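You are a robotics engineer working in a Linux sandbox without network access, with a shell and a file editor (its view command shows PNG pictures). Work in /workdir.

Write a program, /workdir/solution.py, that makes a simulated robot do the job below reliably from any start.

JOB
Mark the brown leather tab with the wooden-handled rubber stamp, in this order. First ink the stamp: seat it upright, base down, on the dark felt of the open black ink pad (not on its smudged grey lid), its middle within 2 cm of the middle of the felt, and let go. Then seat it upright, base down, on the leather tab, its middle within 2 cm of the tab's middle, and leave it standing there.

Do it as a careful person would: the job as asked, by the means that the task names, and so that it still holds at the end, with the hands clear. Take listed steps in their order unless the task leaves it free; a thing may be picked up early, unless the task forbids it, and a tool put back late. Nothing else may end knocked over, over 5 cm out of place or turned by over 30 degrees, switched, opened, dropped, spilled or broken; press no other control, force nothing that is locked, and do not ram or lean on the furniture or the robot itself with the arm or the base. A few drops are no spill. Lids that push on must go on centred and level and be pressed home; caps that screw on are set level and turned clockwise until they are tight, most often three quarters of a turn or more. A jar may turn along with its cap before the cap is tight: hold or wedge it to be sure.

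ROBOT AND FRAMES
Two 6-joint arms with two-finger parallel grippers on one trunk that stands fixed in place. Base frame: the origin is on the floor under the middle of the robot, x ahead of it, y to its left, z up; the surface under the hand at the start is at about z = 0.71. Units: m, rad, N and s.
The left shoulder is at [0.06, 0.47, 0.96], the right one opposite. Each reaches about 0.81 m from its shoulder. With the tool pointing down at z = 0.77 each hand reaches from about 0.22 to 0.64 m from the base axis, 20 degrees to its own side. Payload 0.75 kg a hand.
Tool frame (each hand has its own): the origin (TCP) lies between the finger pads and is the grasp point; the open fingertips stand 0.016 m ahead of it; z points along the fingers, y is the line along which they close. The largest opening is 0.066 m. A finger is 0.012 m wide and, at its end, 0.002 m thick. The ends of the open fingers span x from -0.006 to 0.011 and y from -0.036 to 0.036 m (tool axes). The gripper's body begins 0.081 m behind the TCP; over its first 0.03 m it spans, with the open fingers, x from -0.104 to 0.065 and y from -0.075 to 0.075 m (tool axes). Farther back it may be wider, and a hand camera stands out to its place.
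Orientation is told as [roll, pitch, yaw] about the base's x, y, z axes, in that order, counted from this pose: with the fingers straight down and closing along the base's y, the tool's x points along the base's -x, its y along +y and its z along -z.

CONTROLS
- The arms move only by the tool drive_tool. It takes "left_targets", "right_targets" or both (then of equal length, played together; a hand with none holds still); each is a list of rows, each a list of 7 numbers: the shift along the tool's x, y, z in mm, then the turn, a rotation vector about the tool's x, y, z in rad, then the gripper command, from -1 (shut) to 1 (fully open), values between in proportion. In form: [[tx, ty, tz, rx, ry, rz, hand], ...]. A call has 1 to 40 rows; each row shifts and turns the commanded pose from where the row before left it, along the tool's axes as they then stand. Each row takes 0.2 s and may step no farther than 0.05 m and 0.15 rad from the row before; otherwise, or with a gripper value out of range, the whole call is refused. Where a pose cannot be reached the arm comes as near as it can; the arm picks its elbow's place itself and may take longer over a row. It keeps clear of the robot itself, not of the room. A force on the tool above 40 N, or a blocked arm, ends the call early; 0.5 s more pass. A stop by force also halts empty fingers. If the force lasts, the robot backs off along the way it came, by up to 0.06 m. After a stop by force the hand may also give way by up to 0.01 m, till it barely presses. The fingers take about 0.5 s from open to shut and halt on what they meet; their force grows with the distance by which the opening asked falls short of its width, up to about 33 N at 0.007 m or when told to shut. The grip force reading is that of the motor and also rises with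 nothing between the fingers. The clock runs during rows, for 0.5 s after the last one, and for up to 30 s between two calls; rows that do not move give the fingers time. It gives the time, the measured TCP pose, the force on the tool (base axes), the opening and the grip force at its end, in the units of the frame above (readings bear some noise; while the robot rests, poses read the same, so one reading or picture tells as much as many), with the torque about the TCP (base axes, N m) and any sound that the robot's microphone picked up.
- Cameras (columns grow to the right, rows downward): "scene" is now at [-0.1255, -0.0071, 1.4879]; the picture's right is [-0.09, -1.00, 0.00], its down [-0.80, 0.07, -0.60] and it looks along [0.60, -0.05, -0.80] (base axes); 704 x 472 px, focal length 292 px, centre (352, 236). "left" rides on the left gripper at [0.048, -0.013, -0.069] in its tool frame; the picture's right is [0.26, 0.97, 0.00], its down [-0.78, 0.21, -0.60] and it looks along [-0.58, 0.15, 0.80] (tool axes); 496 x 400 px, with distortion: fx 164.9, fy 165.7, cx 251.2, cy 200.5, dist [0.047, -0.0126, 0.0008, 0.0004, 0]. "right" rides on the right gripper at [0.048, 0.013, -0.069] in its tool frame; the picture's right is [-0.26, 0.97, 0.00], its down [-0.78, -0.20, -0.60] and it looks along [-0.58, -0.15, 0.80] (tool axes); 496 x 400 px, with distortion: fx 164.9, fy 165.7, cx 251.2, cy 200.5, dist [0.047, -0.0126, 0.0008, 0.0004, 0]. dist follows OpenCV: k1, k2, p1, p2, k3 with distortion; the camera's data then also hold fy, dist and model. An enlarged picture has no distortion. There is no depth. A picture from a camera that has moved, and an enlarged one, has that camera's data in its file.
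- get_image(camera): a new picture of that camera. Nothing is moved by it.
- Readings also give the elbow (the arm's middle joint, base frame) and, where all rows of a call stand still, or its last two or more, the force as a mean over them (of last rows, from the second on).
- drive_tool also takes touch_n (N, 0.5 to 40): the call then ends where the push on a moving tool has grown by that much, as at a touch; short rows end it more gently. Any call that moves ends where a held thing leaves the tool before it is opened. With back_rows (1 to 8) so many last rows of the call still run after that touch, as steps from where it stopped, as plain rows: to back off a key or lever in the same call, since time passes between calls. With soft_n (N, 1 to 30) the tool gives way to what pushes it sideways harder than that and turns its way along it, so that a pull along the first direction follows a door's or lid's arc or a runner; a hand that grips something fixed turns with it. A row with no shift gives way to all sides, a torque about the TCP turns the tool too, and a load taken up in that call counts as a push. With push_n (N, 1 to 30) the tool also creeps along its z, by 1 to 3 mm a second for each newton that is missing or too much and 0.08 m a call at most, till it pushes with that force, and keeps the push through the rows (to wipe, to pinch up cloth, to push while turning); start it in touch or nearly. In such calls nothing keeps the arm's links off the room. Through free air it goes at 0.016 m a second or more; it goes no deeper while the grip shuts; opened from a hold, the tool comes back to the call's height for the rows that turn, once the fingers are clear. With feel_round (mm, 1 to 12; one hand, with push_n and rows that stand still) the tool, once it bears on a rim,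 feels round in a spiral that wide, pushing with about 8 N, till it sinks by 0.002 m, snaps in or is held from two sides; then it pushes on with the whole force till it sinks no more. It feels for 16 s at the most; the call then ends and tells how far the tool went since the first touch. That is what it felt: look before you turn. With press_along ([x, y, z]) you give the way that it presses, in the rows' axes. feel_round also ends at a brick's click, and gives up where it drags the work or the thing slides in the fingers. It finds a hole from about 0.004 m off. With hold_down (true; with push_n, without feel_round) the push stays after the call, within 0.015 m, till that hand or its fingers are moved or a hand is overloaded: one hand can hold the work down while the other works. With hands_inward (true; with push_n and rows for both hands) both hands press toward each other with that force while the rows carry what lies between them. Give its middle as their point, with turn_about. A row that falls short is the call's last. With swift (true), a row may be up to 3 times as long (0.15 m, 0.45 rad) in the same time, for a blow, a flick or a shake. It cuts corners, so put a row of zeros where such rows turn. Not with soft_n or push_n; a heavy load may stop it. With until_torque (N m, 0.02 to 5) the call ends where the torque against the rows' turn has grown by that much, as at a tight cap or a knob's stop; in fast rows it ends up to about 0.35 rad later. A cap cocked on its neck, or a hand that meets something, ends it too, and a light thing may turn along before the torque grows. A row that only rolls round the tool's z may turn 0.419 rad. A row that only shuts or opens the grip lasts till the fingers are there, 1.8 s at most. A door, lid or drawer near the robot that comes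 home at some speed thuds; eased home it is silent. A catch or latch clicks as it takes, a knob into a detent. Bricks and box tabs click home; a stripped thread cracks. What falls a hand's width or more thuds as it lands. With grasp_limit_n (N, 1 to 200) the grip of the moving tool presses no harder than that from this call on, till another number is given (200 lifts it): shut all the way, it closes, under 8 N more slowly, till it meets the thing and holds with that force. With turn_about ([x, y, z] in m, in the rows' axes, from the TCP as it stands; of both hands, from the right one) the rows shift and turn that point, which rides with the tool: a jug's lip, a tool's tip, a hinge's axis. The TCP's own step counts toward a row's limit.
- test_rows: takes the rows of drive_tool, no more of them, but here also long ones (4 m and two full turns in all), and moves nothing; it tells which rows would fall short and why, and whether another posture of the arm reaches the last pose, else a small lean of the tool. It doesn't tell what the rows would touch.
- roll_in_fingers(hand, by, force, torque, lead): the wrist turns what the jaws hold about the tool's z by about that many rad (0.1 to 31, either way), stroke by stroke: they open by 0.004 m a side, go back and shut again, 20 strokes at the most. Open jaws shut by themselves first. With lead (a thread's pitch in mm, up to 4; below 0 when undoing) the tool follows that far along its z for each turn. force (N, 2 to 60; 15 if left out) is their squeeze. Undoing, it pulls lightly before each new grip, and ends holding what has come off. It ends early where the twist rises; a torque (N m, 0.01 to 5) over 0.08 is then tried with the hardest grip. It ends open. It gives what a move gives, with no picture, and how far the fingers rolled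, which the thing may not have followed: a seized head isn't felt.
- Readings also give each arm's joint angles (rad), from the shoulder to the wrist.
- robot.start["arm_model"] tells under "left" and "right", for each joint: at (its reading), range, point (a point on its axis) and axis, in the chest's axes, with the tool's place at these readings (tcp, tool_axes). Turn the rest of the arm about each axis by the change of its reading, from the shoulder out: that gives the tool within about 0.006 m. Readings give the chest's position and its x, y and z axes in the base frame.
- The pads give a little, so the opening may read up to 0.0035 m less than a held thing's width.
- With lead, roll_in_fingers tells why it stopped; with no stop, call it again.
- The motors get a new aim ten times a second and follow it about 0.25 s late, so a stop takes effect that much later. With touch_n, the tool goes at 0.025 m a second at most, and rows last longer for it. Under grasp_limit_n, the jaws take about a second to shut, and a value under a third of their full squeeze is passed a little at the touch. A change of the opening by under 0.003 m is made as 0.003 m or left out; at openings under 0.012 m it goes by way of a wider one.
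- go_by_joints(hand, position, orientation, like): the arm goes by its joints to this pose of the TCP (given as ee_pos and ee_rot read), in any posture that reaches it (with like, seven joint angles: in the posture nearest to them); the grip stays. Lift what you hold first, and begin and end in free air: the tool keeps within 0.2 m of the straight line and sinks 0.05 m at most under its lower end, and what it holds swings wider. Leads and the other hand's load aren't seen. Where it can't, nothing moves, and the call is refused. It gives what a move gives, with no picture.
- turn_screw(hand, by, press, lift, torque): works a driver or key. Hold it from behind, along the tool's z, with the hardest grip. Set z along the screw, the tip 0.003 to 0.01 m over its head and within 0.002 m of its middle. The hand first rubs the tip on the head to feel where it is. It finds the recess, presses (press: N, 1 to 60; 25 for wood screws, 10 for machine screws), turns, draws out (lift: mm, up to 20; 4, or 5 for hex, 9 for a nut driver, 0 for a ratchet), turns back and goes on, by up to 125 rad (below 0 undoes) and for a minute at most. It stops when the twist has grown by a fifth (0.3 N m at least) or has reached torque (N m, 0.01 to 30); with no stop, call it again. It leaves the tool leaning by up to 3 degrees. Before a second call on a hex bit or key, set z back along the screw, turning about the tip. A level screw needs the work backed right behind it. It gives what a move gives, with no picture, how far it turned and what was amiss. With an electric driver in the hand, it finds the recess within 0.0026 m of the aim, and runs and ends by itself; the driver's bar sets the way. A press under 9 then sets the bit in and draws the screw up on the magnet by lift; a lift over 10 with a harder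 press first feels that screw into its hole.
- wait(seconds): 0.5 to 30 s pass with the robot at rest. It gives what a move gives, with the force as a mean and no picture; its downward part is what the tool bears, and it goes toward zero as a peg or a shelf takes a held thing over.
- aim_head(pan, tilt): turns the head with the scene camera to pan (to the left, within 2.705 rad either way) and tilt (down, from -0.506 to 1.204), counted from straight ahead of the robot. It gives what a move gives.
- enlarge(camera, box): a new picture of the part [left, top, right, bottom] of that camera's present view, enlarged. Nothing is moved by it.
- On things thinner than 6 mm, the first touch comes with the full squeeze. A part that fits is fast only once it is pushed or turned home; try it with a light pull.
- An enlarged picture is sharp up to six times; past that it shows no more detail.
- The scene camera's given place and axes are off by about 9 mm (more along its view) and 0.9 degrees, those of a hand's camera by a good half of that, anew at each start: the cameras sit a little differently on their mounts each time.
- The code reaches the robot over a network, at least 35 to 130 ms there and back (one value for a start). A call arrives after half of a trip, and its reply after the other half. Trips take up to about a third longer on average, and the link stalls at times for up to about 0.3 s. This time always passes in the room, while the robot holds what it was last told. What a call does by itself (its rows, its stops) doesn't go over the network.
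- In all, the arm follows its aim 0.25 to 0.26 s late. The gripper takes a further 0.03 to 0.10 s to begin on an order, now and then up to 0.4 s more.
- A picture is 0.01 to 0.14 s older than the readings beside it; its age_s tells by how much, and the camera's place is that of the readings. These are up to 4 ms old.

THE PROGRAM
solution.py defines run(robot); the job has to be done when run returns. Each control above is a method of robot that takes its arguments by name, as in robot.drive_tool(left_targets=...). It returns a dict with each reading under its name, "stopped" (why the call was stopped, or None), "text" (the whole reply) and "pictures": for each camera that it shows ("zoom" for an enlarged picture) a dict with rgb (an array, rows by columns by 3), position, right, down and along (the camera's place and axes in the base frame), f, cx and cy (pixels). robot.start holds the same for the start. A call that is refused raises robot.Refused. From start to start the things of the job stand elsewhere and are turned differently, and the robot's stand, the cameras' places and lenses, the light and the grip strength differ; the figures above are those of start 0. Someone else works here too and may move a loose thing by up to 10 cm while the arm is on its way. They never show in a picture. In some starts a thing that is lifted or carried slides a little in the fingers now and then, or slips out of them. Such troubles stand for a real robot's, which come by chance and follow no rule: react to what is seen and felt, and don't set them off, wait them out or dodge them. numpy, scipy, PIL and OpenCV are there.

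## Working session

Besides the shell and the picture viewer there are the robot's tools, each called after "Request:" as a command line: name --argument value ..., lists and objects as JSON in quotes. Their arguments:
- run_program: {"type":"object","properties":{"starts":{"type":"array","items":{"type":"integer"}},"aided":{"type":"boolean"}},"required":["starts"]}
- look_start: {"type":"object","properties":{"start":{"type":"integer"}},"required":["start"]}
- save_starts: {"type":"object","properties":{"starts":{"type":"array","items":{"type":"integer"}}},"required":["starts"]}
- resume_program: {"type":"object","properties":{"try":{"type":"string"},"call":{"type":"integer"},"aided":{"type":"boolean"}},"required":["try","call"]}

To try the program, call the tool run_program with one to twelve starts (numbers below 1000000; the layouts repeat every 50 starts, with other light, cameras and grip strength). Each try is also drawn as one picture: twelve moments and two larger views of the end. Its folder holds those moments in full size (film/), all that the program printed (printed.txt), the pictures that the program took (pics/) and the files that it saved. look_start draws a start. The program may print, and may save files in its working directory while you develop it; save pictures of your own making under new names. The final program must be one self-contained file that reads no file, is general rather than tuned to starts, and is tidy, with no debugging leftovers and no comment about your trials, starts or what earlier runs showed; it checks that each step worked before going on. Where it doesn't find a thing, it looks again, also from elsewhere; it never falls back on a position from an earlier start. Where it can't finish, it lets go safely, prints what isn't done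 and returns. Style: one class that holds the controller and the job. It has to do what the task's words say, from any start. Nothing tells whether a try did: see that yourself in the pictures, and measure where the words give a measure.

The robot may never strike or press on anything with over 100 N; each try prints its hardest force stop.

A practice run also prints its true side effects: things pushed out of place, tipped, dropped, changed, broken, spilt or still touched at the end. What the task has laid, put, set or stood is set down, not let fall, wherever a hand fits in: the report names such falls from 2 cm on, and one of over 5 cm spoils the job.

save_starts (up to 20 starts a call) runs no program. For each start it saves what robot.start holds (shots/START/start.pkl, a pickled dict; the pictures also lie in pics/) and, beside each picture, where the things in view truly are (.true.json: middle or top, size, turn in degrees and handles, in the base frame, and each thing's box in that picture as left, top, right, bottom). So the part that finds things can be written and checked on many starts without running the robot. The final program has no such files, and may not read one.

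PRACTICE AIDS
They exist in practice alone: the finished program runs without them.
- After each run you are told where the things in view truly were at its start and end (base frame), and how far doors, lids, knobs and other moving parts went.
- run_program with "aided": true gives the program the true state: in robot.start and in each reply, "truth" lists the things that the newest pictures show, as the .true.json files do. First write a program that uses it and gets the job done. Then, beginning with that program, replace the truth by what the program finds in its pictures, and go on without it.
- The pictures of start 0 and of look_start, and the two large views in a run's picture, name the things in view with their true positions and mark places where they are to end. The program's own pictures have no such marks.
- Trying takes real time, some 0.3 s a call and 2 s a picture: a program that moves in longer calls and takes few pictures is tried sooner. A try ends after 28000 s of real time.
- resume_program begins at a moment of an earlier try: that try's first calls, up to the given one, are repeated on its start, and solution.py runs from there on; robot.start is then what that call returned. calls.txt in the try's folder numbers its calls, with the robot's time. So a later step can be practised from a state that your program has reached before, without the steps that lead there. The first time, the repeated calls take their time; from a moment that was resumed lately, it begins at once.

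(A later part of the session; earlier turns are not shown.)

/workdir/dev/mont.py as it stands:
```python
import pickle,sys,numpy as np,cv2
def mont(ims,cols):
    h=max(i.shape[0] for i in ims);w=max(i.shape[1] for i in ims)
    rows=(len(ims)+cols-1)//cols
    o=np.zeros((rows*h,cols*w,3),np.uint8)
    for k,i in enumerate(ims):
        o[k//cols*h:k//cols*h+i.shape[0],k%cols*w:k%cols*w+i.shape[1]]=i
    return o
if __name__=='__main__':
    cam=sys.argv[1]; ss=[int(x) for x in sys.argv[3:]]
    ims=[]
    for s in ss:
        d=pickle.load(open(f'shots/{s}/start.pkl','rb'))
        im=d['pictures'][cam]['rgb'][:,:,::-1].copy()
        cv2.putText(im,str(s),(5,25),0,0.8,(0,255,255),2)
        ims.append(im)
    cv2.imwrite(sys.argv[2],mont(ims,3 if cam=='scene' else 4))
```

```bash
cd /workdir; wc dev/job.py; sed -n 1,330p dev/job.py
```

```text
  923  5447 45126 dev/job.py
"""Ink the rubber stamp on its pad, then leave it standing on the leather tab.

Things are found by matching the outlines of small 3-D models in the pictures: the scene camera
gives their rough places, a hand's camera guides the last centimetres. A pose is a pair
(rotation matrix, position), and a pixel is a complex number, column + 1j * row.
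"""
from contextlib import suppress
from itertools import product
from types import SimpleNamespace

import cv2
import numpy as np
from scipy.spatial.transform import Rotation

UP = np.array([0.0, 0.0, 1.0])
DOWN = np.diag([-1.0, 1.0, -1.0])
TABLE = 0.71
KNOB = 0.062 * UP  # the knob's middle over the stamp's base; the stamp's pose is that of its knob
SIDES = {'left': 1, 'right': -1}


# Geometry

def turn(vector):
    return Rotation.from_rotvec(vector).as_matrix()


def turn_between(start, end):
    return Rotation.from_matrix(end @ start.T).as_rotvec()


def placed(points, pose):
    return points @ pose[0].T + pose[1]


def compose(outer, inner):
    return outer[0] @ inner[0], placed(inner[1], outer)


def inverse(pose):
    return pose[0].T, -pose[1] @ pose[0]


def shifted(pose, shift):
    return pose[0], pose[1] + shift


def between(start, end, share):
    return (turn(share * turn_between(start[0], end[0])) @ start[0],
            start[1] + share * (end[1] - start[1]))


def apart(a, b):
    """Level distance between two poses."""
    return np.linalg.norm((a[1] - b[1])[:2])


def lean(pose):
    return np.arccos(np.clip(pose[0][2, 2], -1, 1))


def lies(stamp):
    return lean(stamp) > 0.7


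def hanging(stamp, hinge):
    """The pose that a lying stamp swings to when its knob is lifted on a level hinge.

    Friction in the hinge stops it a little short of upright.
    """
    axis = stamp[0][:, 2]
    angle = np.arctan2(np.cross(axis, UP) @ hinge, axis @ UP)
    return turn(hinge * (angle - 0.25 * np.sign(angle))) @ stamp[0], stamp[1]


def grid(xs, ys, z=0.0):
    return np.array([[x, y, z] for x in xs for y in ys])


# Models: convex parts, nearest the top first, given in mm from the middle of the underside

def slab(length, width, corner, layers, y=0):
    """A box with round corners; layers are (height, inset)."""
    return np.array([[sx * (length / 2 - corner + (corner - inset) * np.cos(a)),
                      sy * (width / 2 - corner + (corner - inset) * np.sin(a)) + y, z]
                     for z, inset in layers for sx in (1, -1) for sy in (1, -1)
                     for a in np.linspace(0, np.pi / 2, 5)]) / 1000


def lathe(profile):
    """A turned part; the profile is (radius, height)."""
    return np.array([[r * np.cos(a), r * np.sin(a), z] for r, z in profile
                     for a in np.arange(24) * np.pi / 12]) / 1000


def patch(length, width, z, y=0, count=6):
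    return grid(np.linspace(-length, length, count) / 2000,
                (np.linspace(-width, width, count * 2 // 3) / 2 + y) / 1000, z / 1000)


def rests(step, span, pitch=(0, 0, 0), height=0):
    """Poses in which a thing can rest on a level top, turned in steps of degrees."""
    return [(turn(UP * yaw) @ turn(np.radians(pitch)), UP * height / 1000)
            for yaw in np.radians(np.arange(0, span, step))]


# tint: red over green, green over blue and brightness, as logarithms less the table's; roughness.
# shading: how much an edge of brightness counts beside one of colour.
# seams: whether a part's outline shows against the parts after it.
# found: the least score of a fit that is taken for the thing.
STAMP = SimpleNamespace(
    name='stamp', step=0.003, yaw_step=12, shading=1.0, seams=True, found=0.42,
    tint=(-0.11, -0.39, 0.1, 2), tint_range=(0.09, 0.18, 0.5, 3),
    parts=[part - KNOB for part in (
        lathe([(16 * np.cos(a), 62 + 16 * np.sin(a)) for a in np.radians(range(0, 90, 17))]
              + [(15.4, 57), (11.5, 49), (6.8, 39)]),
        lathe([(8.7, 18.5), (8.4, 21.5), (6.6, 33), (6.6, 42)]),
        slab(62, 31.5, 3.5, [(4, 3.5), (5, 1), (7.5, 0), (15, 0), (17.5, 1), (18.5, 3.5)]))],
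    skin=np.vstack([patch(48, 18, 14)[::2], patch(14, 14, 62)[::2]]) - KNOB,
    rests=(rests(12, 180, height=62) + rests(12, 360, (90, 0, 0), 16)
           + rests(12, 360, (0, 109, 0), 16)))
PAD = SimpleNamespace(
    name='ink pad', step=0.005, yaw_step=6, shading=0.1, seams=False, found=0.5, seat=0.014,
    tint=(-0.36, -0.75, -0.3, 2), tint_range=(0.13, 0.25, 0.8, 2),
    parts=[slab(108.5, 69, 3, [(0, 0), (16, 0)]), slab(108.5, 84.5, 3, [(0, 0), (8, 0)], 66)],
    skin=np.vstack([patch(88, 50, 14), patch(88, 50, 2, 72)]), rests=rests(6, 360))
TAB = SimpleNamespace(
    name='leather tab', step=0.003, yaw_step=12, shading=0.5, seams=False, found=0.62, seat=0.003,
    tint=(-0.06, -0.62, -0.2, 2), tint_range=(0.08, 0.2, 0.3, 2),
    parts=[slab(69.7, 29.7, 8.3, [(2, 0), (3, 0)])], skin=patch(56, 18, 3), rests=rests(12, 180))

# Tool frame: outline of the open +y fingertip, the whole finger, and corners of the gripper's body.
FINGERTIP = np.array([[12.3, 40.9, 0], [9, 33.3, 16], [-1, 33.3, 16], [-9.9, 35.7, -8]]) / 1000
FINGER = np.array([[9, 33, 16], [-1, 33, 16], [21, 60, -42], [-26, 38, -50], [-26, 70, -50]]) / 1000
BODY = np.array([[x, y, z] for x in (-104, 65) for y in (-50, 50) for z in (-81, -110)]
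                + [[0, y, z] for y in (-85, 85) for z in (-50, -110)]
                + [[x, y, z] for x, z in ((80, -75), (66, -54)) for y in (-35, 35)]) / 1000
DECK = grid((0.05, 0.17), (-0.6, 0.6), 0.86)

NOTHING = SimpleNamespace(score=0, match=0)


# Pictures

def make_view(picture):
    """A picture's camera, its colours against the table's, and its edges against its grain."""
    rgb = cv2.GaussianBlur(picture['rgb'].astype(np.float32), (0, 0), 1.1) + 8
    red, green, blue = rgb.transpose(2, 0, 1)
    total = red + green + blue
    layers = np.dstack([blue / total, green / total, np.log(total)])
    slope = cv2.Sobel(layers, -1, 1, 0) + 1j * cv2.Sobel(layers, -1, 0, 1)
    slope /= np.median(np.abs(slope[::3, ::3]), axis=(0, 1)) + 1e-4
    colour = np.log(np.dstack([red / green, green / blue, total]))
    warmth = colour[..., 0] + colour[..., 1]
    colour -= np.median(colour[warmth > np.percentile(warmth, 96) - 0.25], axis=0)
    power = (np.abs(slope) ** 2).sum(2)
    roughness = cv2.medianBlur((10 * np.log1p(power)).astype(np.uint8), 21) / np.float32(10)
    return SimpleNamespace(
        eye=np.array(picture['position'], float), f=picture['f'],
        axes=np.array([picture['right'], picture['down'], picture['along']]),
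        centre=complex(picture['cx'] - 0.5, picture['cy'] - 0.5), slope=slope,
        field=(slope ** 2).sum(2) / (power + 16), tint=np.dstack([colour, roughness]),
        clear=np.ones(total.shape, np.float32))


def project(view, points):
    c = (points - view.eye) @ view.axes.T
    return view.centre + view.f * (c[..., 0] + 1j * c[..., 1]) / np.maximum(c[..., 2], 0.005)


def sample(image, pixels):
    if np.iscomplexobj(image):
        pairs = image.view(np.float32).reshape(*image.shape[:2], -1)
        return sample(pairs, pixels).view(np.complex64).reshape(pixels.shape + image.shape[2:])
    maps = [np.atleast_2d(part).astype(np.float32) for part in (pixels.real, pixels.imag)]
    return cv2.remap(image, *maps, cv2.INTER_LINEAR).reshape(pixels.shape + image.shape[2:])


def hull(pixels):
    corners = np.c_[pixels.real, pixels.imag].astype(np.float32)
    return cv2.convexHull(corners, returnPoints=False).ravel()


def hiding(view, parts, pose=(np.eye(3), np.zeros(3))):
    """The view without what these parts hide."""
    clear = view.clear.copy()
    for part in parts:
        pixels = project(view, placed(part, pose))
        pixels = pixels[hull(pixels)]
        corners = np.c_[pixels.real, pixels.imag].round().astype(np.int32)
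        cv2.fillConvexPoly(clear, corners, 0)
        cv2.polylines(clear, [corners], True, 0, 5)
    return SimpleNamespace(**{**vars(view), 'clear': clear})


def likeness(tint, middle, spread):
    """1 where the colour is within the range, falling to 0 outside it."""
    excess = np.maximum(np.abs(tint - np.float32(middle)) / np.float32(spread) - 1, 0)
    return np.exp(-2 * (excess ** 2).sum(-1))


def outline(view, model, pose, count):
    """Points on the model's outline and the outline's outward normals in the picture."""
    rims = []
    for part in model.parts:
        points = placed(part, pose)
        pixels = project(view, points)
        order = hull(pixels)
        order = np.r_[order, order[0]]
        rims.append((points[order], pixels[order], np.diff(pixels[order])))
    gap = sum(np.abs(sides).sum() for _, _, sides in rims) / count
    found, normals = [], []
    for i, (corners, _, sides) in enumerate(rims):
        run = np.r_[0, np.cumsum(np.abs(sides))]
        marks = np.arange(gap / 2, run[-1], gap)
        k = np.searchsorted(run, marks) - 1
        share = (marks - run[k]) / np.abs(sides[k])
        points = corners[k] + share[:, None] * (corners[k + 1] - corners[k])
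        pixels = project(view, points)[:, None]
        keep = np.ones(len(points), bool)
        for _, rim, walls in rims[:i] + ([] if model.seams else rims[i + 1:]):
            keep &= (((pixels - rim[:-1]) * np.conj(walls)).imag / np.abs(walls)).min(1) < -1.5
        found.append(points[keep])
        normals.append((-1j * sides[k] / np.abs(sides[k]))[keep])
    return np.vstack(found), np.concatenate(normals)


def edges(view, pixels, normals, reach, shading):
    """For each outline pixel, the way to the best edge along its normal and that edge's weight."""
    steps = np.arange(-int(2.5 * reach) - 1, int(2.5 * reach) + 1.1, 0.5)
    probes = pixels[:, None] + normals[:, None] * steps
    slope = sample(view.slope, probes) * np.conj(normals)[:, None, None] * [1, 1, shading]
    across = (slope.real ** 2).sum(2)
    weight = np.maximum(across - (slope.imag ** 2).sum(2), 0) / (across + 16)
    weight *= (across > np.roll(across, 1, 1)) & (across >= np.roll(across, -1, 1))
    weight *= (sample(view.clear, probes) > 0.99) & (sample(view.clear, pixels) > 0.99)[:, None]
    merit = weight * across ** 0.15 * np.exp(-0.5 * (steps / reach) ** 2)
    rows, k = np.arange(len(pixels)), merit[:, 1:-1].argmax(1) + 1
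    a, b, c = across[rows, k - 1], across[rows, k], across[rows, k + 1]
    return steps[k] + 0.25 * np.clip((a - c) / (a - 2 * b + c - 1e-9), -1, 1), weight[rows, k]


def align(view, trace, pose, spread, shading=1.0, reaches=(8, 6, 5, 4, 3, 2, 2, 1.5)):
    """Draw an outline, trace(pose), onto the edges; spread tells how well the pose is known.

    Gives the new pose, how well the visible outline matches, and the share that is visible.
    """
    start, firmness = pose, np.array(spread) ** -2.0
    for reach in reaches:
        points, normals = trace(pose)
        offset, weight = edges(view, project(view, points), normals, reach, shading)
        c = (points - view.eye) @ view.axes.T
        depthwise = -(normals.real * c[:, 0] + normals.imag * c[:, 1]) / c[:, 2]
        pull = np.c_[normals.real, normals.imag, depthwise] * view.f / c[:, 2:] @ view.axes
        gain = np.c_[pull, np.cross(points - pose[1], pull)]
        back = np.r_[start[1] - pose[1], turn_between(pose[0], start[0])]
        change = np.zeros(6)
        for _ in range(4):
            weighted = gain.T * weight / (4 + (4 * (offset - gain @ change) / reach) ** 2)
            change = np.linalg.solve(weighted @ gain + np.diag(firmness),
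                                     weighted @ offset + back * firmness)
        pose = turn(change[3:]) @ pose[0], pose[1] + change[:3]
    points, normals = trace(pose)
    pixels = project(view, points)
    leeway = max(1.2, 0.0006 * view.f / np.linalg.norm(pose[1] - view.eye))
    offset, weight = edges(view, pixels, normals, 1.25 * leeway, shading)
    visible = sample(view.clear, pixels) > 0.99
    facing = (normals * np.exp(1j * np.pi / 8 * np.arange(8))[:, None]).real ** 2
    matches = facing @ (weight * np.exp(-0.5 * (offset / leeway) ** 2)) / (facing @ visible + 0.5)
    depth = np.maximum((points - view.eye) @ view.axes[2], 0.005)
    return pose, (matches.mean() + matches.min()) / 2, np.average(visible, weights=depth)


def fit(view, model, pose, spread):
    """Refine a pose; the score weighs outline, colour and how much of the thing is in sight."""
    pose, match, visible = align(view, lambda at: outline(view, model, at, 160), pose, spread,
                                 model.shading)
    skin = project(view, placed(model.skin, pose))
    clear = sample(view.clear, skin)
    alike = likeness(sample(view.tint, skin), model.tint, model.tint_range)
    colour = (alike @ clear + 0.5) / (clear.sum() + 1)
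    score = match * min(1, colour / 0.7) * min(1, visible / 0.7) ** 0.7
    return SimpleNamespace(pose=pose, score=score, match=match, visible=visible, view=view)


def search(view, model, poses, spots, spread, keep=8):
    """The best fit of the model in one of these poses, with its middle over one of the spots."""
    distance = np.linalg.norm(spots.mean(0) - view.eye)
    blur = 0.6 * model.step * view.f / distance
    field = cv2.GaussianBlur(np.dstack([view.field.real, view.field.imag]) * view.clear[..., None],
                             (0, 0), blur).view(np.complex64)[..., 0]
    alike = likeness(view.tint, model.tint, model.tint_range) * view.clear
    near = cv2.blur(alike + 1 - view.clear, (int(6 * blur),) * 2)
    cells = np.round((spots[:, :2] - spots[:, :2].mean(0)) / (0.3 * distance)) @ [1, 1000]
    leads = []
    for cell in np.unique(cells):
        group = spots[cells == cell]
        group = group[sample(near, project(view, group + UP * 0.01)) > 0.15]
        if len(group) == 0:
            continue
        middle = group.mean(0)
        shifts = (group - middle)[:, None]
        for turned, lift in poses:
            pose = turned, middle + lift - turned @ model.skin.mean(0) * [1, 1, 0]
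            points, normals = outline(view, model, pose, 56)
            pixels = project(view, points + shifts)
            match = (sample(field, pixels) * np.conj(normals ** 2)).real.sum(1)
            match /= np.maximum(sample(view.clear, pixels).sum(1), 0.6 * len(points))
            skin = project(view, placed(model.skin, pose) + shifts)
            match *= sample(alike, skin).sum(1) / np.maximum(sample(view.clear, skin).sum(1), 6)
            k = match.argmax()
            leads.append((match[k], shifted(pose, shifts[k, 0])))
    leads.sort(key=lambda lead: -lead[0])
    fits = [fit(view, model, pose, spread) for _, pose in leads[:keep]]
    return max(fits, key=lambda found: found.score, default=NOTHING)


def felt_darkness(view, pose):
    """How much darker the pad's felt looks than its lid in this pose; 0 where one is hidden."""
    shades = []
    for half in (patch(80, 44, 14, count=20), patch(80, 44, 3, 73.5, count=20)):
        pixels = project(view, placed(half, pose))
        tint = sample(view.tint, pixels)[sample(view.clear, pixels) > 0.99]
        grey = likeness(tint[:, :2], PAD.tint[:2], PAD.tint_range[:2]) > 0.5
        if grey.sum() < 0.13 * len(half):
            return 0.0
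        shades.append(np.median(tint[grey, 2]))
    return shades[1] - shades[0]
```

```bash
cd /workdir; sed -n 330,640p dev/job.py
```

```text
def felt_first(found, darkness, spread):
    """The pad's outline fits either way round: take the dark half for the felt, if one is."""
    if abs(darkness) < 0.1:
        return NOTHING
    half_round = turn(UP * np.pi), np.array([0, 0.0735, 0])
    return found if darkness > 0 else fit(found.view, PAD, compose(found.pose, half_round), spread)


def fingertip_outline(view, pose):
    points, normals = [], []
    for side in (1, -1):
        corners = placed((FINGERTIP * [1, side, 1])[::side], pose)
        for a, b, count in zip(corners, corners[1:], (12, 6, 12)):
            way = project(view, b) - project(view, a)
            points += list(np.linspace(a, b, count + 4)[2:-2])
            normals += [1j * way / abs(way)] * count
    return np.array(points), np.array(normals)


def camera_offset(view, tool):
    """How far a hand's camera sits from its told place (tool axes), from the open fingertips."""
    points, normals = fingertip_outline(view, tool)
    span = np.arange(-0.02, 0.0201, 0.001)
    shifts = np.array(list(product(span, span[6:-6], span[::2]))) @ tool[0].T
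    pixels = project(view, points + shifts[:, None])
    outside, inside = (sample(view.tint[..., 2].copy(), pixels + k * normals) for k in (2.5, -2.5))
    guess = shifted(tool, shifts[np.clip(outside - inside, -0.5, 0.5).mean(1).argmax()])
    pose, match, _ = align(view, lambda at: fingertip_outline(view, at), guess,
                           (0.005,) * 3 + (1e-4,) * 3, reaches=(2, 2, 1.5))
    return (tool[1] - pose[1]) @ tool[0], match


# Arm postures

def attitude(heading, tilt):
    """The fingers down, leaning outward by tilt toward the heading (degrees)."""
    return turn(UP * np.radians(heading)) @ turn([0, -np.radians(tilt), 0]) @ DOWN


def parking(hand):
    return DOWN, np.array([0.36, 0.42 * SIDES[hand], 0.98])


def strain(hand, pose):
    """How awkward a tool pose is for the arm; infinite where it is out of reach or not clear."""
    upper, fore, wrist = 0.306, 0.300, 0.200
    fingers = pose[0][:, 2]
    arm = pose[1] - wrist * fingers - [0.06, 0.47 * SIDES[hand], 0.96]
    reach = np.linalg.norm(arm)
    body = placed(BODY, pose)
    deck_gap = np.maximum(body[:, 0] - 0.165, body[:, 2] - 0.87).min()
    if not 0.15 < reach < 0.602 or deck_gap < 0 or body[:, 2].min() < TABLE + 0.025:
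        return np.inf
    outward = arm * [1, 1, 0] / np.hypot(*arm[:2])
    slope = (np.arcsin(arm[2] / reach)
             - np.arccos((reach ** 2 + fore ** 2 - upper ** 2) / (2 * reach * fore)))
    forearm = outward * np.cos(slope) + UP * np.sin(slope)
    hinge = np.cross(forearm, fingers)
    hinge /= np.linalg.norm(hinge) + 1e-9
    cosines = forearm @ fingers, hinge @ np.cross(UP, outward), hinge @ pose[0][:, 1]
    bend, twist, roll = np.arccos(np.clip(cosines, -1, 1))
    if not 0.3 < bend < 2.05 or twist > 1.6 or roll > 2.6:
        return np.inf
    terms = ((0.7 - bend) / 0.25, twist, roll / 1.6,
             (reach - 0.53) / 0.04, (reach - 0.565) / 0.009,
             (0.04 - deck_gap) / 0.02, (0.02 - deck_gap) / 0.006)
    return (np.maximum(terms, 0) ** 2).sum()


def way_strain(hand, start, end):
    """The strain at the end of a straight move, with that along it and its turn."""
    cost = strain(hand, end)
    if cost < np.inf:
        cost += 0.5 * max(strain(hand, between(start, end, share)) for share in (0.25, 0.5, 0.75))
    return cost + (np.linalg.norm(turn_between(start[0], end[0])) / 2) ** 2


class StampJob:
    """Drives the arms and does the job. A step that fails raises RuntimeError and is begun anew."""

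    JOINTS = [0, 1, 3, 4, 5, 6]
    PLAY = np.array([3, 17, 8, 2, 5, 4]) / 1000  # rad by which friction holds each joint back
    CAGED = np.array([0.001, 0, -0.010])  # the knob in the tool frame, deep between the fingers
    PINCHED = np.array([0.001, 0, 0.004])  # the same for a lying stamp, the tips clear of the table
    MIDDLE = np.eye(3), np.array([0.34, 0, TABLE])  # where both hands reach well
    LOOKOUTS = ((0.30, 0.15, 0), (0.30, 0.42, -75), (0.30, 0.15, -75), (0.36, 0.38, 0))
    CARRY = 0.038  # height of the carried stamp over the table
    TOLERANCE = 0.013  # how far from the middle the stamp may be seen to stand
    SCENE_SPREAD = (0.01, 0.01, 0.005, 0.01, 0.01, 0.2)
    HAND_SPREAD = (0.01, 0.01, 0.01, 0.06, 0.06, 0.2)
    ATTEMPTS = 14

    def __init__(self, robot):
        self.robot = robot
        self.reading = robot.start
        self.arms = robot.start['arm_model']
        self.aim = {hand: self.tool(hand)[0] for hand in SIDES}
        self.slack = {hand: np.zeros(6) for hand in SIDES}
        self.grip = {hand: 1.0 for hand in SIDES}
        self.mount = {hand: (np.zeros(3), 0.0) for hand in SIDES}
        self.where = {}
        self.overview = []
        self.load = None
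        self.plan = None
        self.failed = []

    # Moving

    def tool(self, hand):
        turned = Rotation.from_euler('xyz', self.reading[hand + '_ee_rot']).as_matrix()
        return turned @ DOWN, np.array(self.reading[hand + '_ee_pos'])

    def joints(self, hand):
        return np.array(self.reading[hand + '_joint angles'])[self.JOINTS]

    def jacobian(self, hand):
        arm, link = self.arms[hand], (np.eye(3), np.zeros(3))
        axes, points = [], []
        for i, angle in zip(self.JOINTS, self.joints(hand)):
            axis, point = np.array(arm['axis'][i]), np.array(arm['point'][i])
            axes.append(link[0] @ axis)
            points.append(placed(point, link))
            turned = turn(axis * (angle - arm['at'][i]))
            link = compose(link, (turned, point - turned @ point))
        return np.c_[np.cross(axes, placed(np.array(arm['tcp']), link) - points), axes].T

    def drive(self, hand, twists, **options):
        """One call of drive_tool; each twist is a shift and a turn in base axes."""
        rows, aim, before = [], self.aim[hand], self.joints(hand)
        for twist in twists:
            rows.append([*(1000 * twist[:3] @ aim).tolist(), *(twist[3:] @ aim).tolist(),
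                         self.grip[hand]])
            aim = turn(twist[3:]) @ aim
        self.reading = self.robot.drive_tool(**{hand + '_targets': rows}, **options)
        self.aim[hand] = aim
        moved = self.joints(hand) - before
        self.slack[hand] = np.where(np.abs(moved) > 0.0025, np.sign(moved) * self.PLAY,
                                    self.slack[hand])
        if self.reading['stopped'] or np.linalg.norm(turn_between(aim, self.tool(hand)[0])) > 0.07:
            self.aim[hand], self.slack[hand] = self.tool(hand)[0], np.zeros(6)
        if self.load and self.reading[self.load.hand + '_opening'] < 0.012:
            self.load = None
            raise RuntimeError('the stamp slipped out of the fingers')
        if self.reading['stopped']:
            raise RuntimeError(f"the {hand} arm was stopped: {self.reading['stopped']}")

    def step(self, hand, goal, stride):
        """Go a short way, first taking up the friction play of the joints that change direction."""
        now, jacobian = self.tool(hand), self.jacobian(hand)
        twist = np.r_[goal[1] - now[1], turn_between(now[0], goal[0])]
        change = np.linalg.solve(jacobian.T @ jacobian + 1e-5 * np.eye(6), jacobian.T @ twist)
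        slack = np.where(np.abs(change) > 0.002, np.sign(change) * self.PLAY, self.slack[hand])
        take_up = jacobian @ (slack - self.slack[hand])
        self.slack[hand] = slack
        count = int(max(np.linalg.norm(twist[:3]) / stride, np.linalg.norm(twist[3:]) / 0.13)) + 1
        self.drive(hand, [take_up] + [twist / count] * count)

    def move(self, hand, goal, within=0.004, stride=0.02):
        """Go straight to a tool pose, at stride metres a row, and close in by the readings."""
        start = self.tool(hand)
        legs = int(max(np.linalg.norm(goal[1] - start[1]) / (4 * stride),
                       np.linalg.norm(turn_between(start[0], goal[0])) / 0.8)) + 1
        for leg in range(1, legs + 5):
            if np.linalg.norm(goal[1] - self.tool(hand)[1]) < within and \
                    np.linalg.norm(turn_between(self.tool(hand)[0], goal[0])) < 10 * within:
                return
            waypoint = between(start, goal, min(leg / legs, 1))
            self.step(hand, waypoint, stride)
            if np.linalg.norm(waypoint[1] - self.tool(hand)[1]) > 0.035:
                raise RuntimeError(f'the {hand} arm did not get where it was sent')

    def set_grip(self, hand, grip, force=200):
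        self.grip[hand] = grip
        self.drive(hand, [np.zeros(6)] * (8 if force < 8 else 1), grasp_limit_n=force)

    def park(self, hand):
        """Open the empty hand and take it up and out to its side."""
        if self.grip[hand] < 1:
            self.set_grip(hand, 1.0)
        now = self.tool(hand)
        if now[1][2] < 0.86:
            self.move(hand, shifted(now, UP * (0.88 - now[1][2])), 0.012, 0.03)
        self.move(hand, parking(hand), 0.02, 0.045)

    # Looking

    def enlarged(self, camera, box):
        reply = self.robot.enlarge(camera=camera, box=[float(edge) for edge in box])
        return make_view(reply['pictures']['zoom'])

    def fingers(self, hand):
        finger = FINGER + [0, (self.reading[hand + '_opening'] - 0.066) / 2, 0]
        return [finger, finger * [1, -1, 1]]

    def look(self, hand):
        """A view from the hand's camera, set right against the fingertips."""
        view, tool = self.enlarged(hand, (58, 0, 438, 302)), self.tool(hand)
        if self.grip[hand] == 1 and self.mount[hand][1] < 0.8:
            self.mount[hand] = max(self.mount[hand], camera_offset(view, tool), key=lambda m: m[1])
        view.eye += tool[0] @ self.mount[hand][0]
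        return hiding(view, self.fingers(hand), tool)

    def scene_tile(self, camera, y):
        """An enlarged view of the table about this y, and the middle of what it shows."""
        middle = np.array([0.40, y, TABLE])
        pixel = project(camera, middle + UP * 0.02)
        rows, columns = camera.clear.shape
        half = 0.32 * camera.f * np.array([1, rows / columns])
        centre = np.clip([pixel.real, pixel.imag], half, [columns, rows] - half)
        return hiding(self.enlarged('scene', [*(centre - half), *(centre + half)]), [DECK]), middle

    def bare(self, view, *models):
        """The view without those of these things whose places are known."""
        for model in models:
            if model.name in self.where:
                view = hiding(view, model.parts, self.where[model.name])
        return view

    def scan(self, model, views, spread):
        """Search whole views for a thing, and note its pose if it is there."""
        best = NOTHING
        for view, middle in views:
            span = np.arange(-0.27, 0.27, model.step)
            spots = grid(span, span) + middle
            if model is STAMP and PAD.name in self.where:
                from_felt = placed(spots, inverse(self.where[PAD.name]))[:, :2]
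                spots[(np.abs(from_felt) < [0.054, 0.035]).all(1), 2] += PAD.seat
            view = self.bare(view, STAMP) if model is TAB else view
            best = max(best, search(view, model, model.rests, spots, spread), key=lambda f: f.score)
        if best.score <= model.found:
            return
        if model is PAD:
            darkness = max((felt_darkness(view, best.pose) for view, _ in views), key=abs)
            best = felt_first(best, darkness, spread)
        if best is not NOTHING:
            self.where[model.name] = best.pose

    def survey(self):
        """Find the things afresh with the scene camera, the hands out of the way."""
        for hand in SIDES:
            self.park(hand)
        camera = make_view(self.robot.get_image(camera='scene')['pictures']['scene'])
        tiles = [self.scene_tile(camera, y) for y in (0.2, -0.2)]
        self.where = {}
        for model in (PAD, STAMP, TAB):
            self.scan(model, tiles, self.SCENE_SPREAD)
        self.overview = [self.bare(view, PAD, STAMP, TAB) for view, _ in tiles]

    def look_round(self, target):
        """Seek the stamp and the target with the hands' cameras if the survey missed them."""
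        for (x, y, heading), hand in product(self.LOOKOUTS, SIDES):
            missing = [model for model in (PAD, STAMP, TAB) if model.name not in self.where]
            if not any(model is STAMP or model is target for model in missing):
                return
            turned = attitude(heading * SIDES[hand], 0)
            place = np.array([x, y * SIDES[hand], TABLE])
            self.move(hand, (turned, place + UP * 0.21), 0.02, 0.045)
            views = [(self.look(hand), place - 0.12 * turned[:, 0])]
            for model in missing:
                self.scan(model, views, self.HAND_SPREAD)
            self.park(hand)
        if target is TAB and STAMP.name in self.where:
            # A tab that shows nowhere may lie under the stamp; it is seen once that is lifted.
            self.where.setdefault(TAB.name, shifted(self.where[STAMP.name], -KNOB))
        for model in (STAMP, target):
            if model.name not in self.where:
                raise RuntimeError(f'the {model.name} was not found')

    def track(self, view, model):
        """Find a thing in a hand's view, near its noted pose or else farther off, and note it."""
        noted = self.where[model.name]
        middle = placed(model.skin.mean(0), noted) * [1, 1, 0] + UP * noted[1][2]

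        def within(radius, turns):
            span = np.arange(-radius, radius, model.step)
            poses = [(turn(UP * np.radians(k * model.yaw_step)) @ noted[0], UP * lift)
                     for k in range(-turns, turns + 1) for lift in (-0.008, 0, 0.008)]
            return search(view, model, poses, grid(span, span) + middle, self.HAND_SPREAD)

        best = within(0.036, 1)
        near = best.score > model.found or (best.match > 0.7 and best.score > 0.3)
        if not near:
            # Glare can spoil the colours; in the very place, the outline alone will do.
            best = fit(view, model, noted, self.HAND_SPREAD)
            near = best.match > 0.58 and best.visible > 0.4 and apart(best.pose, noted) < 0.012
        if not near or best.score < 0.55:
            far = within(0.14, 180 // model.yaw_step)
            if far.score > max(0.62, near * (best.score + 0.1)):
                best = far
            elif not near:
                return False
        if model is PAD:
            # The hand shades the pad, so the way it lay before has a say as well.
            darkness = felt_darkness(view, best.pose) + 0.25 * best.pose[0][:, 0] @ noted[0][:, 0]
            best = felt_first(best, darkness, self.HAND_SPREAD)
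            if best is NOTHING:
                return False
        self.where[model.name] = best.pose
        return True

    def look_past_load(self):
        """Measure how the stamp now sits in the fingers; give the view of what lies beyond it."""
        view, tool = self.look(self.load.hand), self.tool(self.load.hand)
        turned, knob = compose(tool, self.load.pose)
        opening = self.reading[self.load.hand + '_opening']
        slides = (0,) if abs(opening - self.load.opening) < 0.0007 else (0, 0.006, 0.012, 0.018)
        as_it_was = fit(view, STAMP, (turned, knob), (0.0007,) * 3 + (0.01,) * 3)
        best = max((fit(view, STAMP, (turn(tool[0][:, 1] * swing) @ turned, knob - UP * slide),
                        (0.003,) * 3 + (0.08,) * 3)
                    for slide, swing in product(slides, (0, -0.2, 0.2))), key=lambda f: f.match)
```

```bash
cd /workdir; sed -n 640,930p dev/job.py; cat dev/inkcheck.py
```

```text
                    for slide, swing in product(slides, (0, -0.2, 0.2))), key=lambda f: f.match)
        if best.match > max(as_it_was.match + 0.06, 0.4):
            self.load.pose, self.load.opening = compose(inverse(tool), best.pose), opening
        return hiding(view, STAMP.parts, compose(tool, self.load.pose))

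    def reconcile(self, error):
        """Shift what the scene camera saw by its error against a hand's camera."""
        for view in self.overview:
            view.eye = view.eye + error
        for name in set(self.where) - {STAMP.name}:
            self.where[name] = shifted(self.where[name], error)

    def clutter(self, points):
        """The share of these table points at which the survey showed something strange."""
        shares = []
        for view in self.overview:
            pixels = project(view, points * [1, 1, 0] + UP * TABLE)
            wood = likeness(sample(view.tint, pixels), (-0.04, -0.1, 0, 2), (0.13, 0.3, 0.6, 2.5))
            shares.append(np.mean((1 - wood) * sample(view.clear, pixels)))
        return max(shares)

    # Planning

    def seats(self, target):
        """The two poses in which the stamp stands squarely on the middle of the target."""
        return [compose(self.where[target.name], (turn(UP * yaw), UP * target.seat + KNOB))
                for yaw in (0, np.pi)]

    def free_seats(self, near):
        """Poses of the stamp standing on bare table, as near as may be to a given pose."""
        taken = [placed(model.skin, self.where[model.name])
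                 for model in (PAD, TAB) if model.name in self.where]

        def cost(spot):
            crowded = any(np.linalg.norm(points - spot, axis=1).min() < 0.07 for points in taken)
            distance = np.hypot(*(spot - near[1])[:2])
            return distance + crowded + self.clutter(spot + patch(110, 110, 0))

        spot = min(grid(np.arange(0.29, 0.5, 0.02), np.arange(-0.4, 0.41, 0.02), TABLE), key=cost)
        return [(turn(UP * yaw), spot + KNOB) for yaw in np.arange(8) * np.pi / 4]

    def hold(self):
        return self.PINCHED if lies(self.where[STAMP.name]) else self.CAGED

    def grip_pose(self, turned, standoff=0.0):
        return turned, self.where[STAMP.name][1] - turned @ (self.hold() + UP * standoff)

    def grips(self, hands, seats, direct):
        """The ways in which these hands can take the stamp to one of the seats, with costs."""
        stamp, carry = self.where[STAMP.name], UP * self.CARRY
        under_fingers = grid((-0.015, 0, 0.015), (-0.05, -0.04, 0.04, 0.05))
        for hand, heading, tilt in product(hands, range(-150, 151, 15), range(0, 41, 8)):
            turned = attitude(heading, tilt)
            grip, askew = self.grip_pose(turned), abs(turned[:, 1] @ stamp[0][:, 2])
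            cost = strain(hand, grip)
            if cost == np.inf or askew > 0.5:
                continue
            cost += 0.5 * way_strain(hand, parking(hand), self.grip_pose(turned, 0.08))
            cost += (tilt / 17) ** 2 + lies(stamp) * (askew / 0.15) ** 2
            cost += 6 * self.clutter(placed(under_fingers, grip))
            cost += 1.5 * sum(hand == old.hand and abs(heading - old.heading) <= 15
                              for old in self.failed)
            if self.plan and hand == self.plan.hand:
                cost -= 4 + 2 * np.allclose(turned, self.plan.turned)
            held = compose(inverse(hanging(stamp, turned[:, 1]) if lies(stamp) else stamp), grip)
            for seat in seats:
                place = compose(seat, held)
                way = way_strain(hand, shifted(grip, carry), shifted(place, carry))
                yield SimpleNamespace(cost=cost + way + 0.5 * strain(hand, place), hand=hand,
                                      heading=heading, turned=turned, seat=seat, direct=direct)

    def make_plan(self, target, hands):
        """Choose a grip that serves for the target, or else for a free spot on the way there."""
        stamp = self.where[STAMP.name]
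        if lies(stamp):
            ways = list(self.grips(hands, self.free_seats(stamp), False))
        else:
            ways = list(self.grips(hands, self.seats(target), True))
            if apart(stamp, self.MIDDLE) > 0.1:
                ways += self.grips(hands, self.free_seats(self.MIDDLE), False)
        # An inked stamp is put on the table only where nothing else will do.
        detour = 11 if target is PAD else 100
        best = min(ways, key=lambda way: way.cost + detour * (not way.direct), default=None)
        if best is None or best.cost == np.inf:
            raise RuntimeError(f'no hand can take the stamp to the {target.name}')
        self.plan = best
        return best

    # The job

    def hover(self, target):
        """Bring a hand over the stamp, and plan anew by what that hand's camera shows."""
        plan = self.make_plan(target, SIDES)
        for first in (True, False, False, False):
            before = self.where[STAMP.name]
            self.move(plan.hand, self.grip_pose(plan.turned, 0.08), 0.008, 0.04)
            if not self.track(self.look(plan.hand), STAMP):
                raise RuntimeError('the stamp is no longer where it was seen')
            error = (self.where[STAMP.name][1] - before[1]) * [1, 1, 0]
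            if np.linalg.norm(error) < 0.055:
                self.reconcile(error)
            old, plan = plan, self.make_plan(target, SIDES if first else [plan.hand])
            if plan.hand != old.hand:
                self.park(old.hand)
            elif np.allclose(plan.turned, old.turned) and np.linalg.norm(error) < 0.025:
                return plan
        raise RuntimeError('the hand did not settle over the stamp')

    def home_in(self, plan):
        """Set the open fingers round the knob in stages, guided by the hand's camera."""
        hand, standoffs = plan.hand, [0.048, 0.022, 0]
        for _ in range(7):
            before = self.where[STAMP.name]
            self.move(hand, self.grip_pose(plan.turned, standoffs[0]),
                      0.004 if standoffs[0] else 0.002, 0.015)
            seen = self.track(self.look(hand), STAMP)
            jump = apart(before, self.where[STAMP.name])
            if not seen or jump > 0.015 + standoffs[0] / 2:
                raise RuntimeError('the stamp moved as the hand came down')
            miss = np.abs(placed(self.where[STAMP.name][1], inverse(self.tool(hand))) - self.hold())
            if (miss < [0.003, 0.0025, 0.0035]).all():
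                return
            if jump < 0.008 and len(standoffs) > 1:
                standoffs.pop(0)
        if miss.max() > 0.007:
            raise RuntimeError('the fingers could not be set round the knob')

    def lift(self, plan):
        """Grip the knob and lift. A lying stamp is held so lightly that it swings upright."""
        hand, stamp, tool = plan.hand, self.where[STAMP.name], self.tool(plan.hand)
        fallen = lies(stamp)
        self.set_grip(hand, -1.0, 2 if fallen else 200)
        opening = self.reading[hand + '_opening']
        if not 0.02 < opening < 0.035:
            raise RuntimeError('the fingers did not close on the knob')
        turned, knob = compose(inverse(tool), hanging(stamp, tool[0][:, 1]) if fallen else stamp)
        self.load = SimpleNamespace(hand=hand, pose=(turned, knob * [1, 0, 1]), opening=opening,
                                    home=plan.seat if fallen else stamp)
        rise = max(TABLE + self.CARRY + KNOB[2] - stamp[1][2], 0.025)
        self.move(hand, shifted(self.tool(hand), UP * rise), 0.005, 0.006 if fallen else 0.012)
        if fallen:
            self.set_grip(hand, -1.0)

    def holding_at(self, seat, height):
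        """The tool pose that holds the stamp this far over a seat."""
        return compose(shifted(seat, UP * height), inverse(self.load.pose))

    def viewpoint(self, target, goal, view, tried):
        """An untried tool pose near the goal where fingers and stamp hide little of the target."""
        hand, tool = self.load.hand, self.tool(self.load.hand)
        margin = grid((-0.01, 0.01), (-0.01, 0.01))[:, None]

        def cost(pose):
            seen_as = compose(tool, compose(inverse(pose), self.where[target.name]))
            rim = outline(view, target, seen_as, 40)[0] + margin
            hidden = 1 - sample(view.clear, project(view, rim)).mean()
            under = placed(patch(90, 60, 0), compose(pose, self.load.pose))
            return (10 * hidden + 15 * apart(pose, goal) + 0.3 * strain(hand, pose)
                    + 6 * self.clutter(under) + 20 * sum(apart(pose, old) < 0.05 for old in tried))

        ring = [turn(UP * a) @ [r, 0, 0] for r in (0.03, 0.06) for a in np.arange(12) * np.pi / 6]
        return min([goal] + [shifted(goal, shift) for shift in ring], key=cost)

    def bring_over(self, target):
        """Carry the stamp over the target, following it if it has been moved; give the seat."""
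        hand, height = self.load.hand, self.CARRY - target.seat
        view, tried = self.look_past_load(), []
        for _ in range(7):
            expected = self.where[target.name]
            goal = self.holding_at(self.easiest_seat(target), height)
            spot = self.viewpoint(target, goal, view, tried)
            self.move(hand, spot, 0.005)
            view = self.look_past_load()
            if not self.track(view, target):
                tried.append(spot)
                if len(tried) == 3:
                    break
            elif apart(expected, self.where[target.name]) < 0.02:
                goal = self.holding_at(self.easiest_seat(target), height - 0.008)
                self.move(hand, goal, 0.004, 0.015)
                view, expected = self.look_past_load(), self.where[target.name]
                close = fit(view, target, expected, (0.004, 0.004, 0.003, 0.02, 0.02, 0.05))
                if close.match > 0.55 and close.visible > 0.25:
                    self.where[target.name] = close.pose
                else:
                    self.track(view, target)
                if apart(expected, self.where[target.name]) < 0.012:
                    return self.easiest_seat(target)
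        raise RuntimeError(f'the {target.name} is no longer where it was seen')

    def easiest_seat(self, target):
        hand, seats = self.load.hand, self.seats(target)
        costs = [way_strain(hand, self.tool(hand), self.holding_at(seat, 0.02)) for seat in seats]
        if min(costs) == np.inf:
            raise RuntimeError(f'the {target.name} is out of reach with this grip')
        return seats[np.argmin(costs)]

    def set_down(self, seat):
        """Lower the stamp until it bears on the seat, let go and draw the hand back."""
        hand = self.load.hand
        self.move(hand, self.holding_at(seat, 0.010), 0.003, 0.012)
        self.step(hand, self.holding_at(seat, 0), 0.005)
        for force in (4, 7):
            self.drive(hand, [np.zeros(6)] * 12, push_n=force,
                       press_along=(-UP @ self.aim[hand]).tolist())
            self.look_past_load()
            if compose(self.tool(hand), self.load.pose)[1][2] < seat[1][2] + 0.006:
                break
        self.where[STAMP.name], self.load = compose(self.tool(hand), self.load.pose), None
        for grip in (0.15, 1.0):
            self.set_grip(hand, grip)
        now = self.tool(hand)
        self.move(hand, shifted(now, -0.06 * now[0][:, 2]), 0.008)

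    def stand_at(self, seat):
        """Carry the stamp to a seat that needs no looking for, and set it down."""
        self.look_past_load()
        self.move(self.load.hand, self.holding_at(seat, 0.03), 0.005)
        self.set_down(seat)

    def transfer(self, target):
        """Take the stamp to the target or a stage nearer; tell if it is seen on the target."""
        plan = self.hover(target)
        self.home_in(plan)
        self.lift(plan)
        if not plan.direct:
            self.stand_at(plan.seat)
            return False
        seat = self.bring_over(target)
        self.set_down(seat)
        if not self.track(self.look(plan.hand), STAMP):
            raise RuntimeError('the stamp is not standing where it was put')
        stamp = self.where[STAMP.name]
        return apart(stamp, seat) < self.TOLERANCE and lean(stamp) < 0.25

    def shown_off(self, target):
        """Whether the survey shows the stamp fallen or off the target, which it may well hide."""
        stamp = self.where.get(STAMP.name)
        if stamp is None or lies(stamp) or target.name not in self.where:
            return stamp is not None and lies(stamp)
        # Depth is the camera's weak measure, so the two are compared along its line of sight.
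        sight = stamp[1] - self.overview[0].eye
        offset = stamp[1] - self.seats(target)[0][1]
        return np.linalg.norm(offset - sight * offset[2] / sight[2]) > self.TOLERANCE + 0.002

    def stand_clear(self):
        """Set down a stamp that is still held and take both hands away, as far as that goes."""
        with suppress(RuntimeError, self.robot.Refused):
            if self.load:
                self.stand_at(self.load.home)
        self.load = None
        for hand in SIDES:
            with suppress(RuntimeError, self.robot.Refused):
                self.park(hand)

    def run(self):
        steps, seated = [PAD, TAB], False
        self.robot.aim_head(pan=0.0, tilt=0.97)
        for _ in range(self.ATTEMPTS):
            try:
                if self.load:
                    self.stand_at(self.load.home)
                self.survey()
                if seated and not self.shown_off(steps[0]):
                    print(f'The stamp stands on the {steps.pop(0).name}.')
                    if not steps:
                        return
                    self.failed = []
                seated, self.plan = False, None
                self.look_round(steps[0])
                if lies(self.where[STAMP.name]):
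                    steps = [PAD, TAB]  # standing it up on the table spends its ink
                seated = self.transfer(steps[0])
            except (RuntimeError, self.robot.Refused) as trouble:
                print(f'Beginning the step anew: {trouble}.')
                if self.plan:
                    self.failed.append(self.plan)
        self.stand_clear()
        for step in steps:
            print(f'Not done: the stamp was not seated on the {step.name}.')


def run(robot):
    StampJob(robot).run()
# crops of every survey after the first: stamp against the felt's middle (green: 2 cm circle, red: stamp's foot)
import sys,glob,json,os
sys.path.insert(0,'/workdir/dev')
from job import *
from mont import mont
def pic(p):
    d=json.load(open(p[:-4]+'.json')); d['rgb']=cv2.imread(p)[:,:,::-1].copy(); return d
ims=[]
for run in sys.argv[1:]:
    P=sorted(glob.glob(f'/workdir/runs/{run}/pics/*.png')); S=[i for i,p in enumerate(P) if p.endswith('scene.png')][1:]
    for k in S[-2:]:
        pics=[pic(p) for p in P[k+1:k+3]]; tiles=[(hiding(make_view(p),[DECK]),np.array([.4,y,TABLE])) for p,y in zip(pics,(.2,-.2))]
        J=StampJob.__new__(StampJob); J.where={}
        for m in (PAD,STAMP): J.scan(m,tiles,J.SCENE_SPREAD)
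        st=J.where.get('stamp'); pad=J.where.get('ink pad')
        if st is None:
            print(run,os.path.basename(P[k]),'stamp not seen by the scene camera'); st=shifted(pad,KNOB+UP*.014) if k==S[-2] else (np.eye(3),np.array([.25,-.2,.775]))
        i=0 if st[1][1]>0 else 1; v=tiles[i][0]; im=pics[i]['rgb'][:,:,::-1].copy(); txt='end'
        if k==S[-2]:
            seat=pad[1]+UP*.014; sight=st[1]-v.eye; off=st[1]-seat-KNOB; off=off-sight*off[2]/sight[2]; txt='felt %.0f mm'%(1000*np.linalg.norm(off))
            for q in project(v,seat+.02*np.array([[np.cos(a),np.sin(a),0] for a in np.arange(0,6.28,.16)])): cv2.circle(im,(int(q.real),int(q.imag)),1,(0,255,0),-1)
            q=project(v,seat+off); cv2.circle(im,(int(q.real),int(q.imag)),2,(0,0,255),-1)
            print(run,txt,'lean %.0f'%np.degrees(lean(st)))
        c=project(v,st[1]-UP*.045); im=cv2.getRectSubPix(im,(200,200),(c.real,c.imag)); im=cv2.resize(im,(256,256))
        cv2.putText(im,run[4:]+' '+txt,(3,14),0,.5,(0,255,255),1); ims.append(im)
n=len(ims)//2; ims=ims[::2]+ims[1::2]
cv2.imwrite('/workdir/dev/m1.png',mont(ims,n))
```

```bash
cd /workdir; cp dev/job.py solution.py; cp dev/job.py dev/job_v5.py; cmp solution.py dev/job.py && python3 -c "import solution; print('ok')"; grep -n "open(\|truth\|pickle\|imwrite" solution.py; ls runs | sed 's/.*start//' | sort -n | uniq | tr '\n' ' '
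```

```text
ok
0 1 2 3 4 5 6 7 8 9 10 13 14 16 18 20 26 28 29 30 31 32 33 34 35 36 37 38 39 40 41 51 52 53 55 60 61 62 65 66 67 69 71 73 74 75 77 78 79 105 
```

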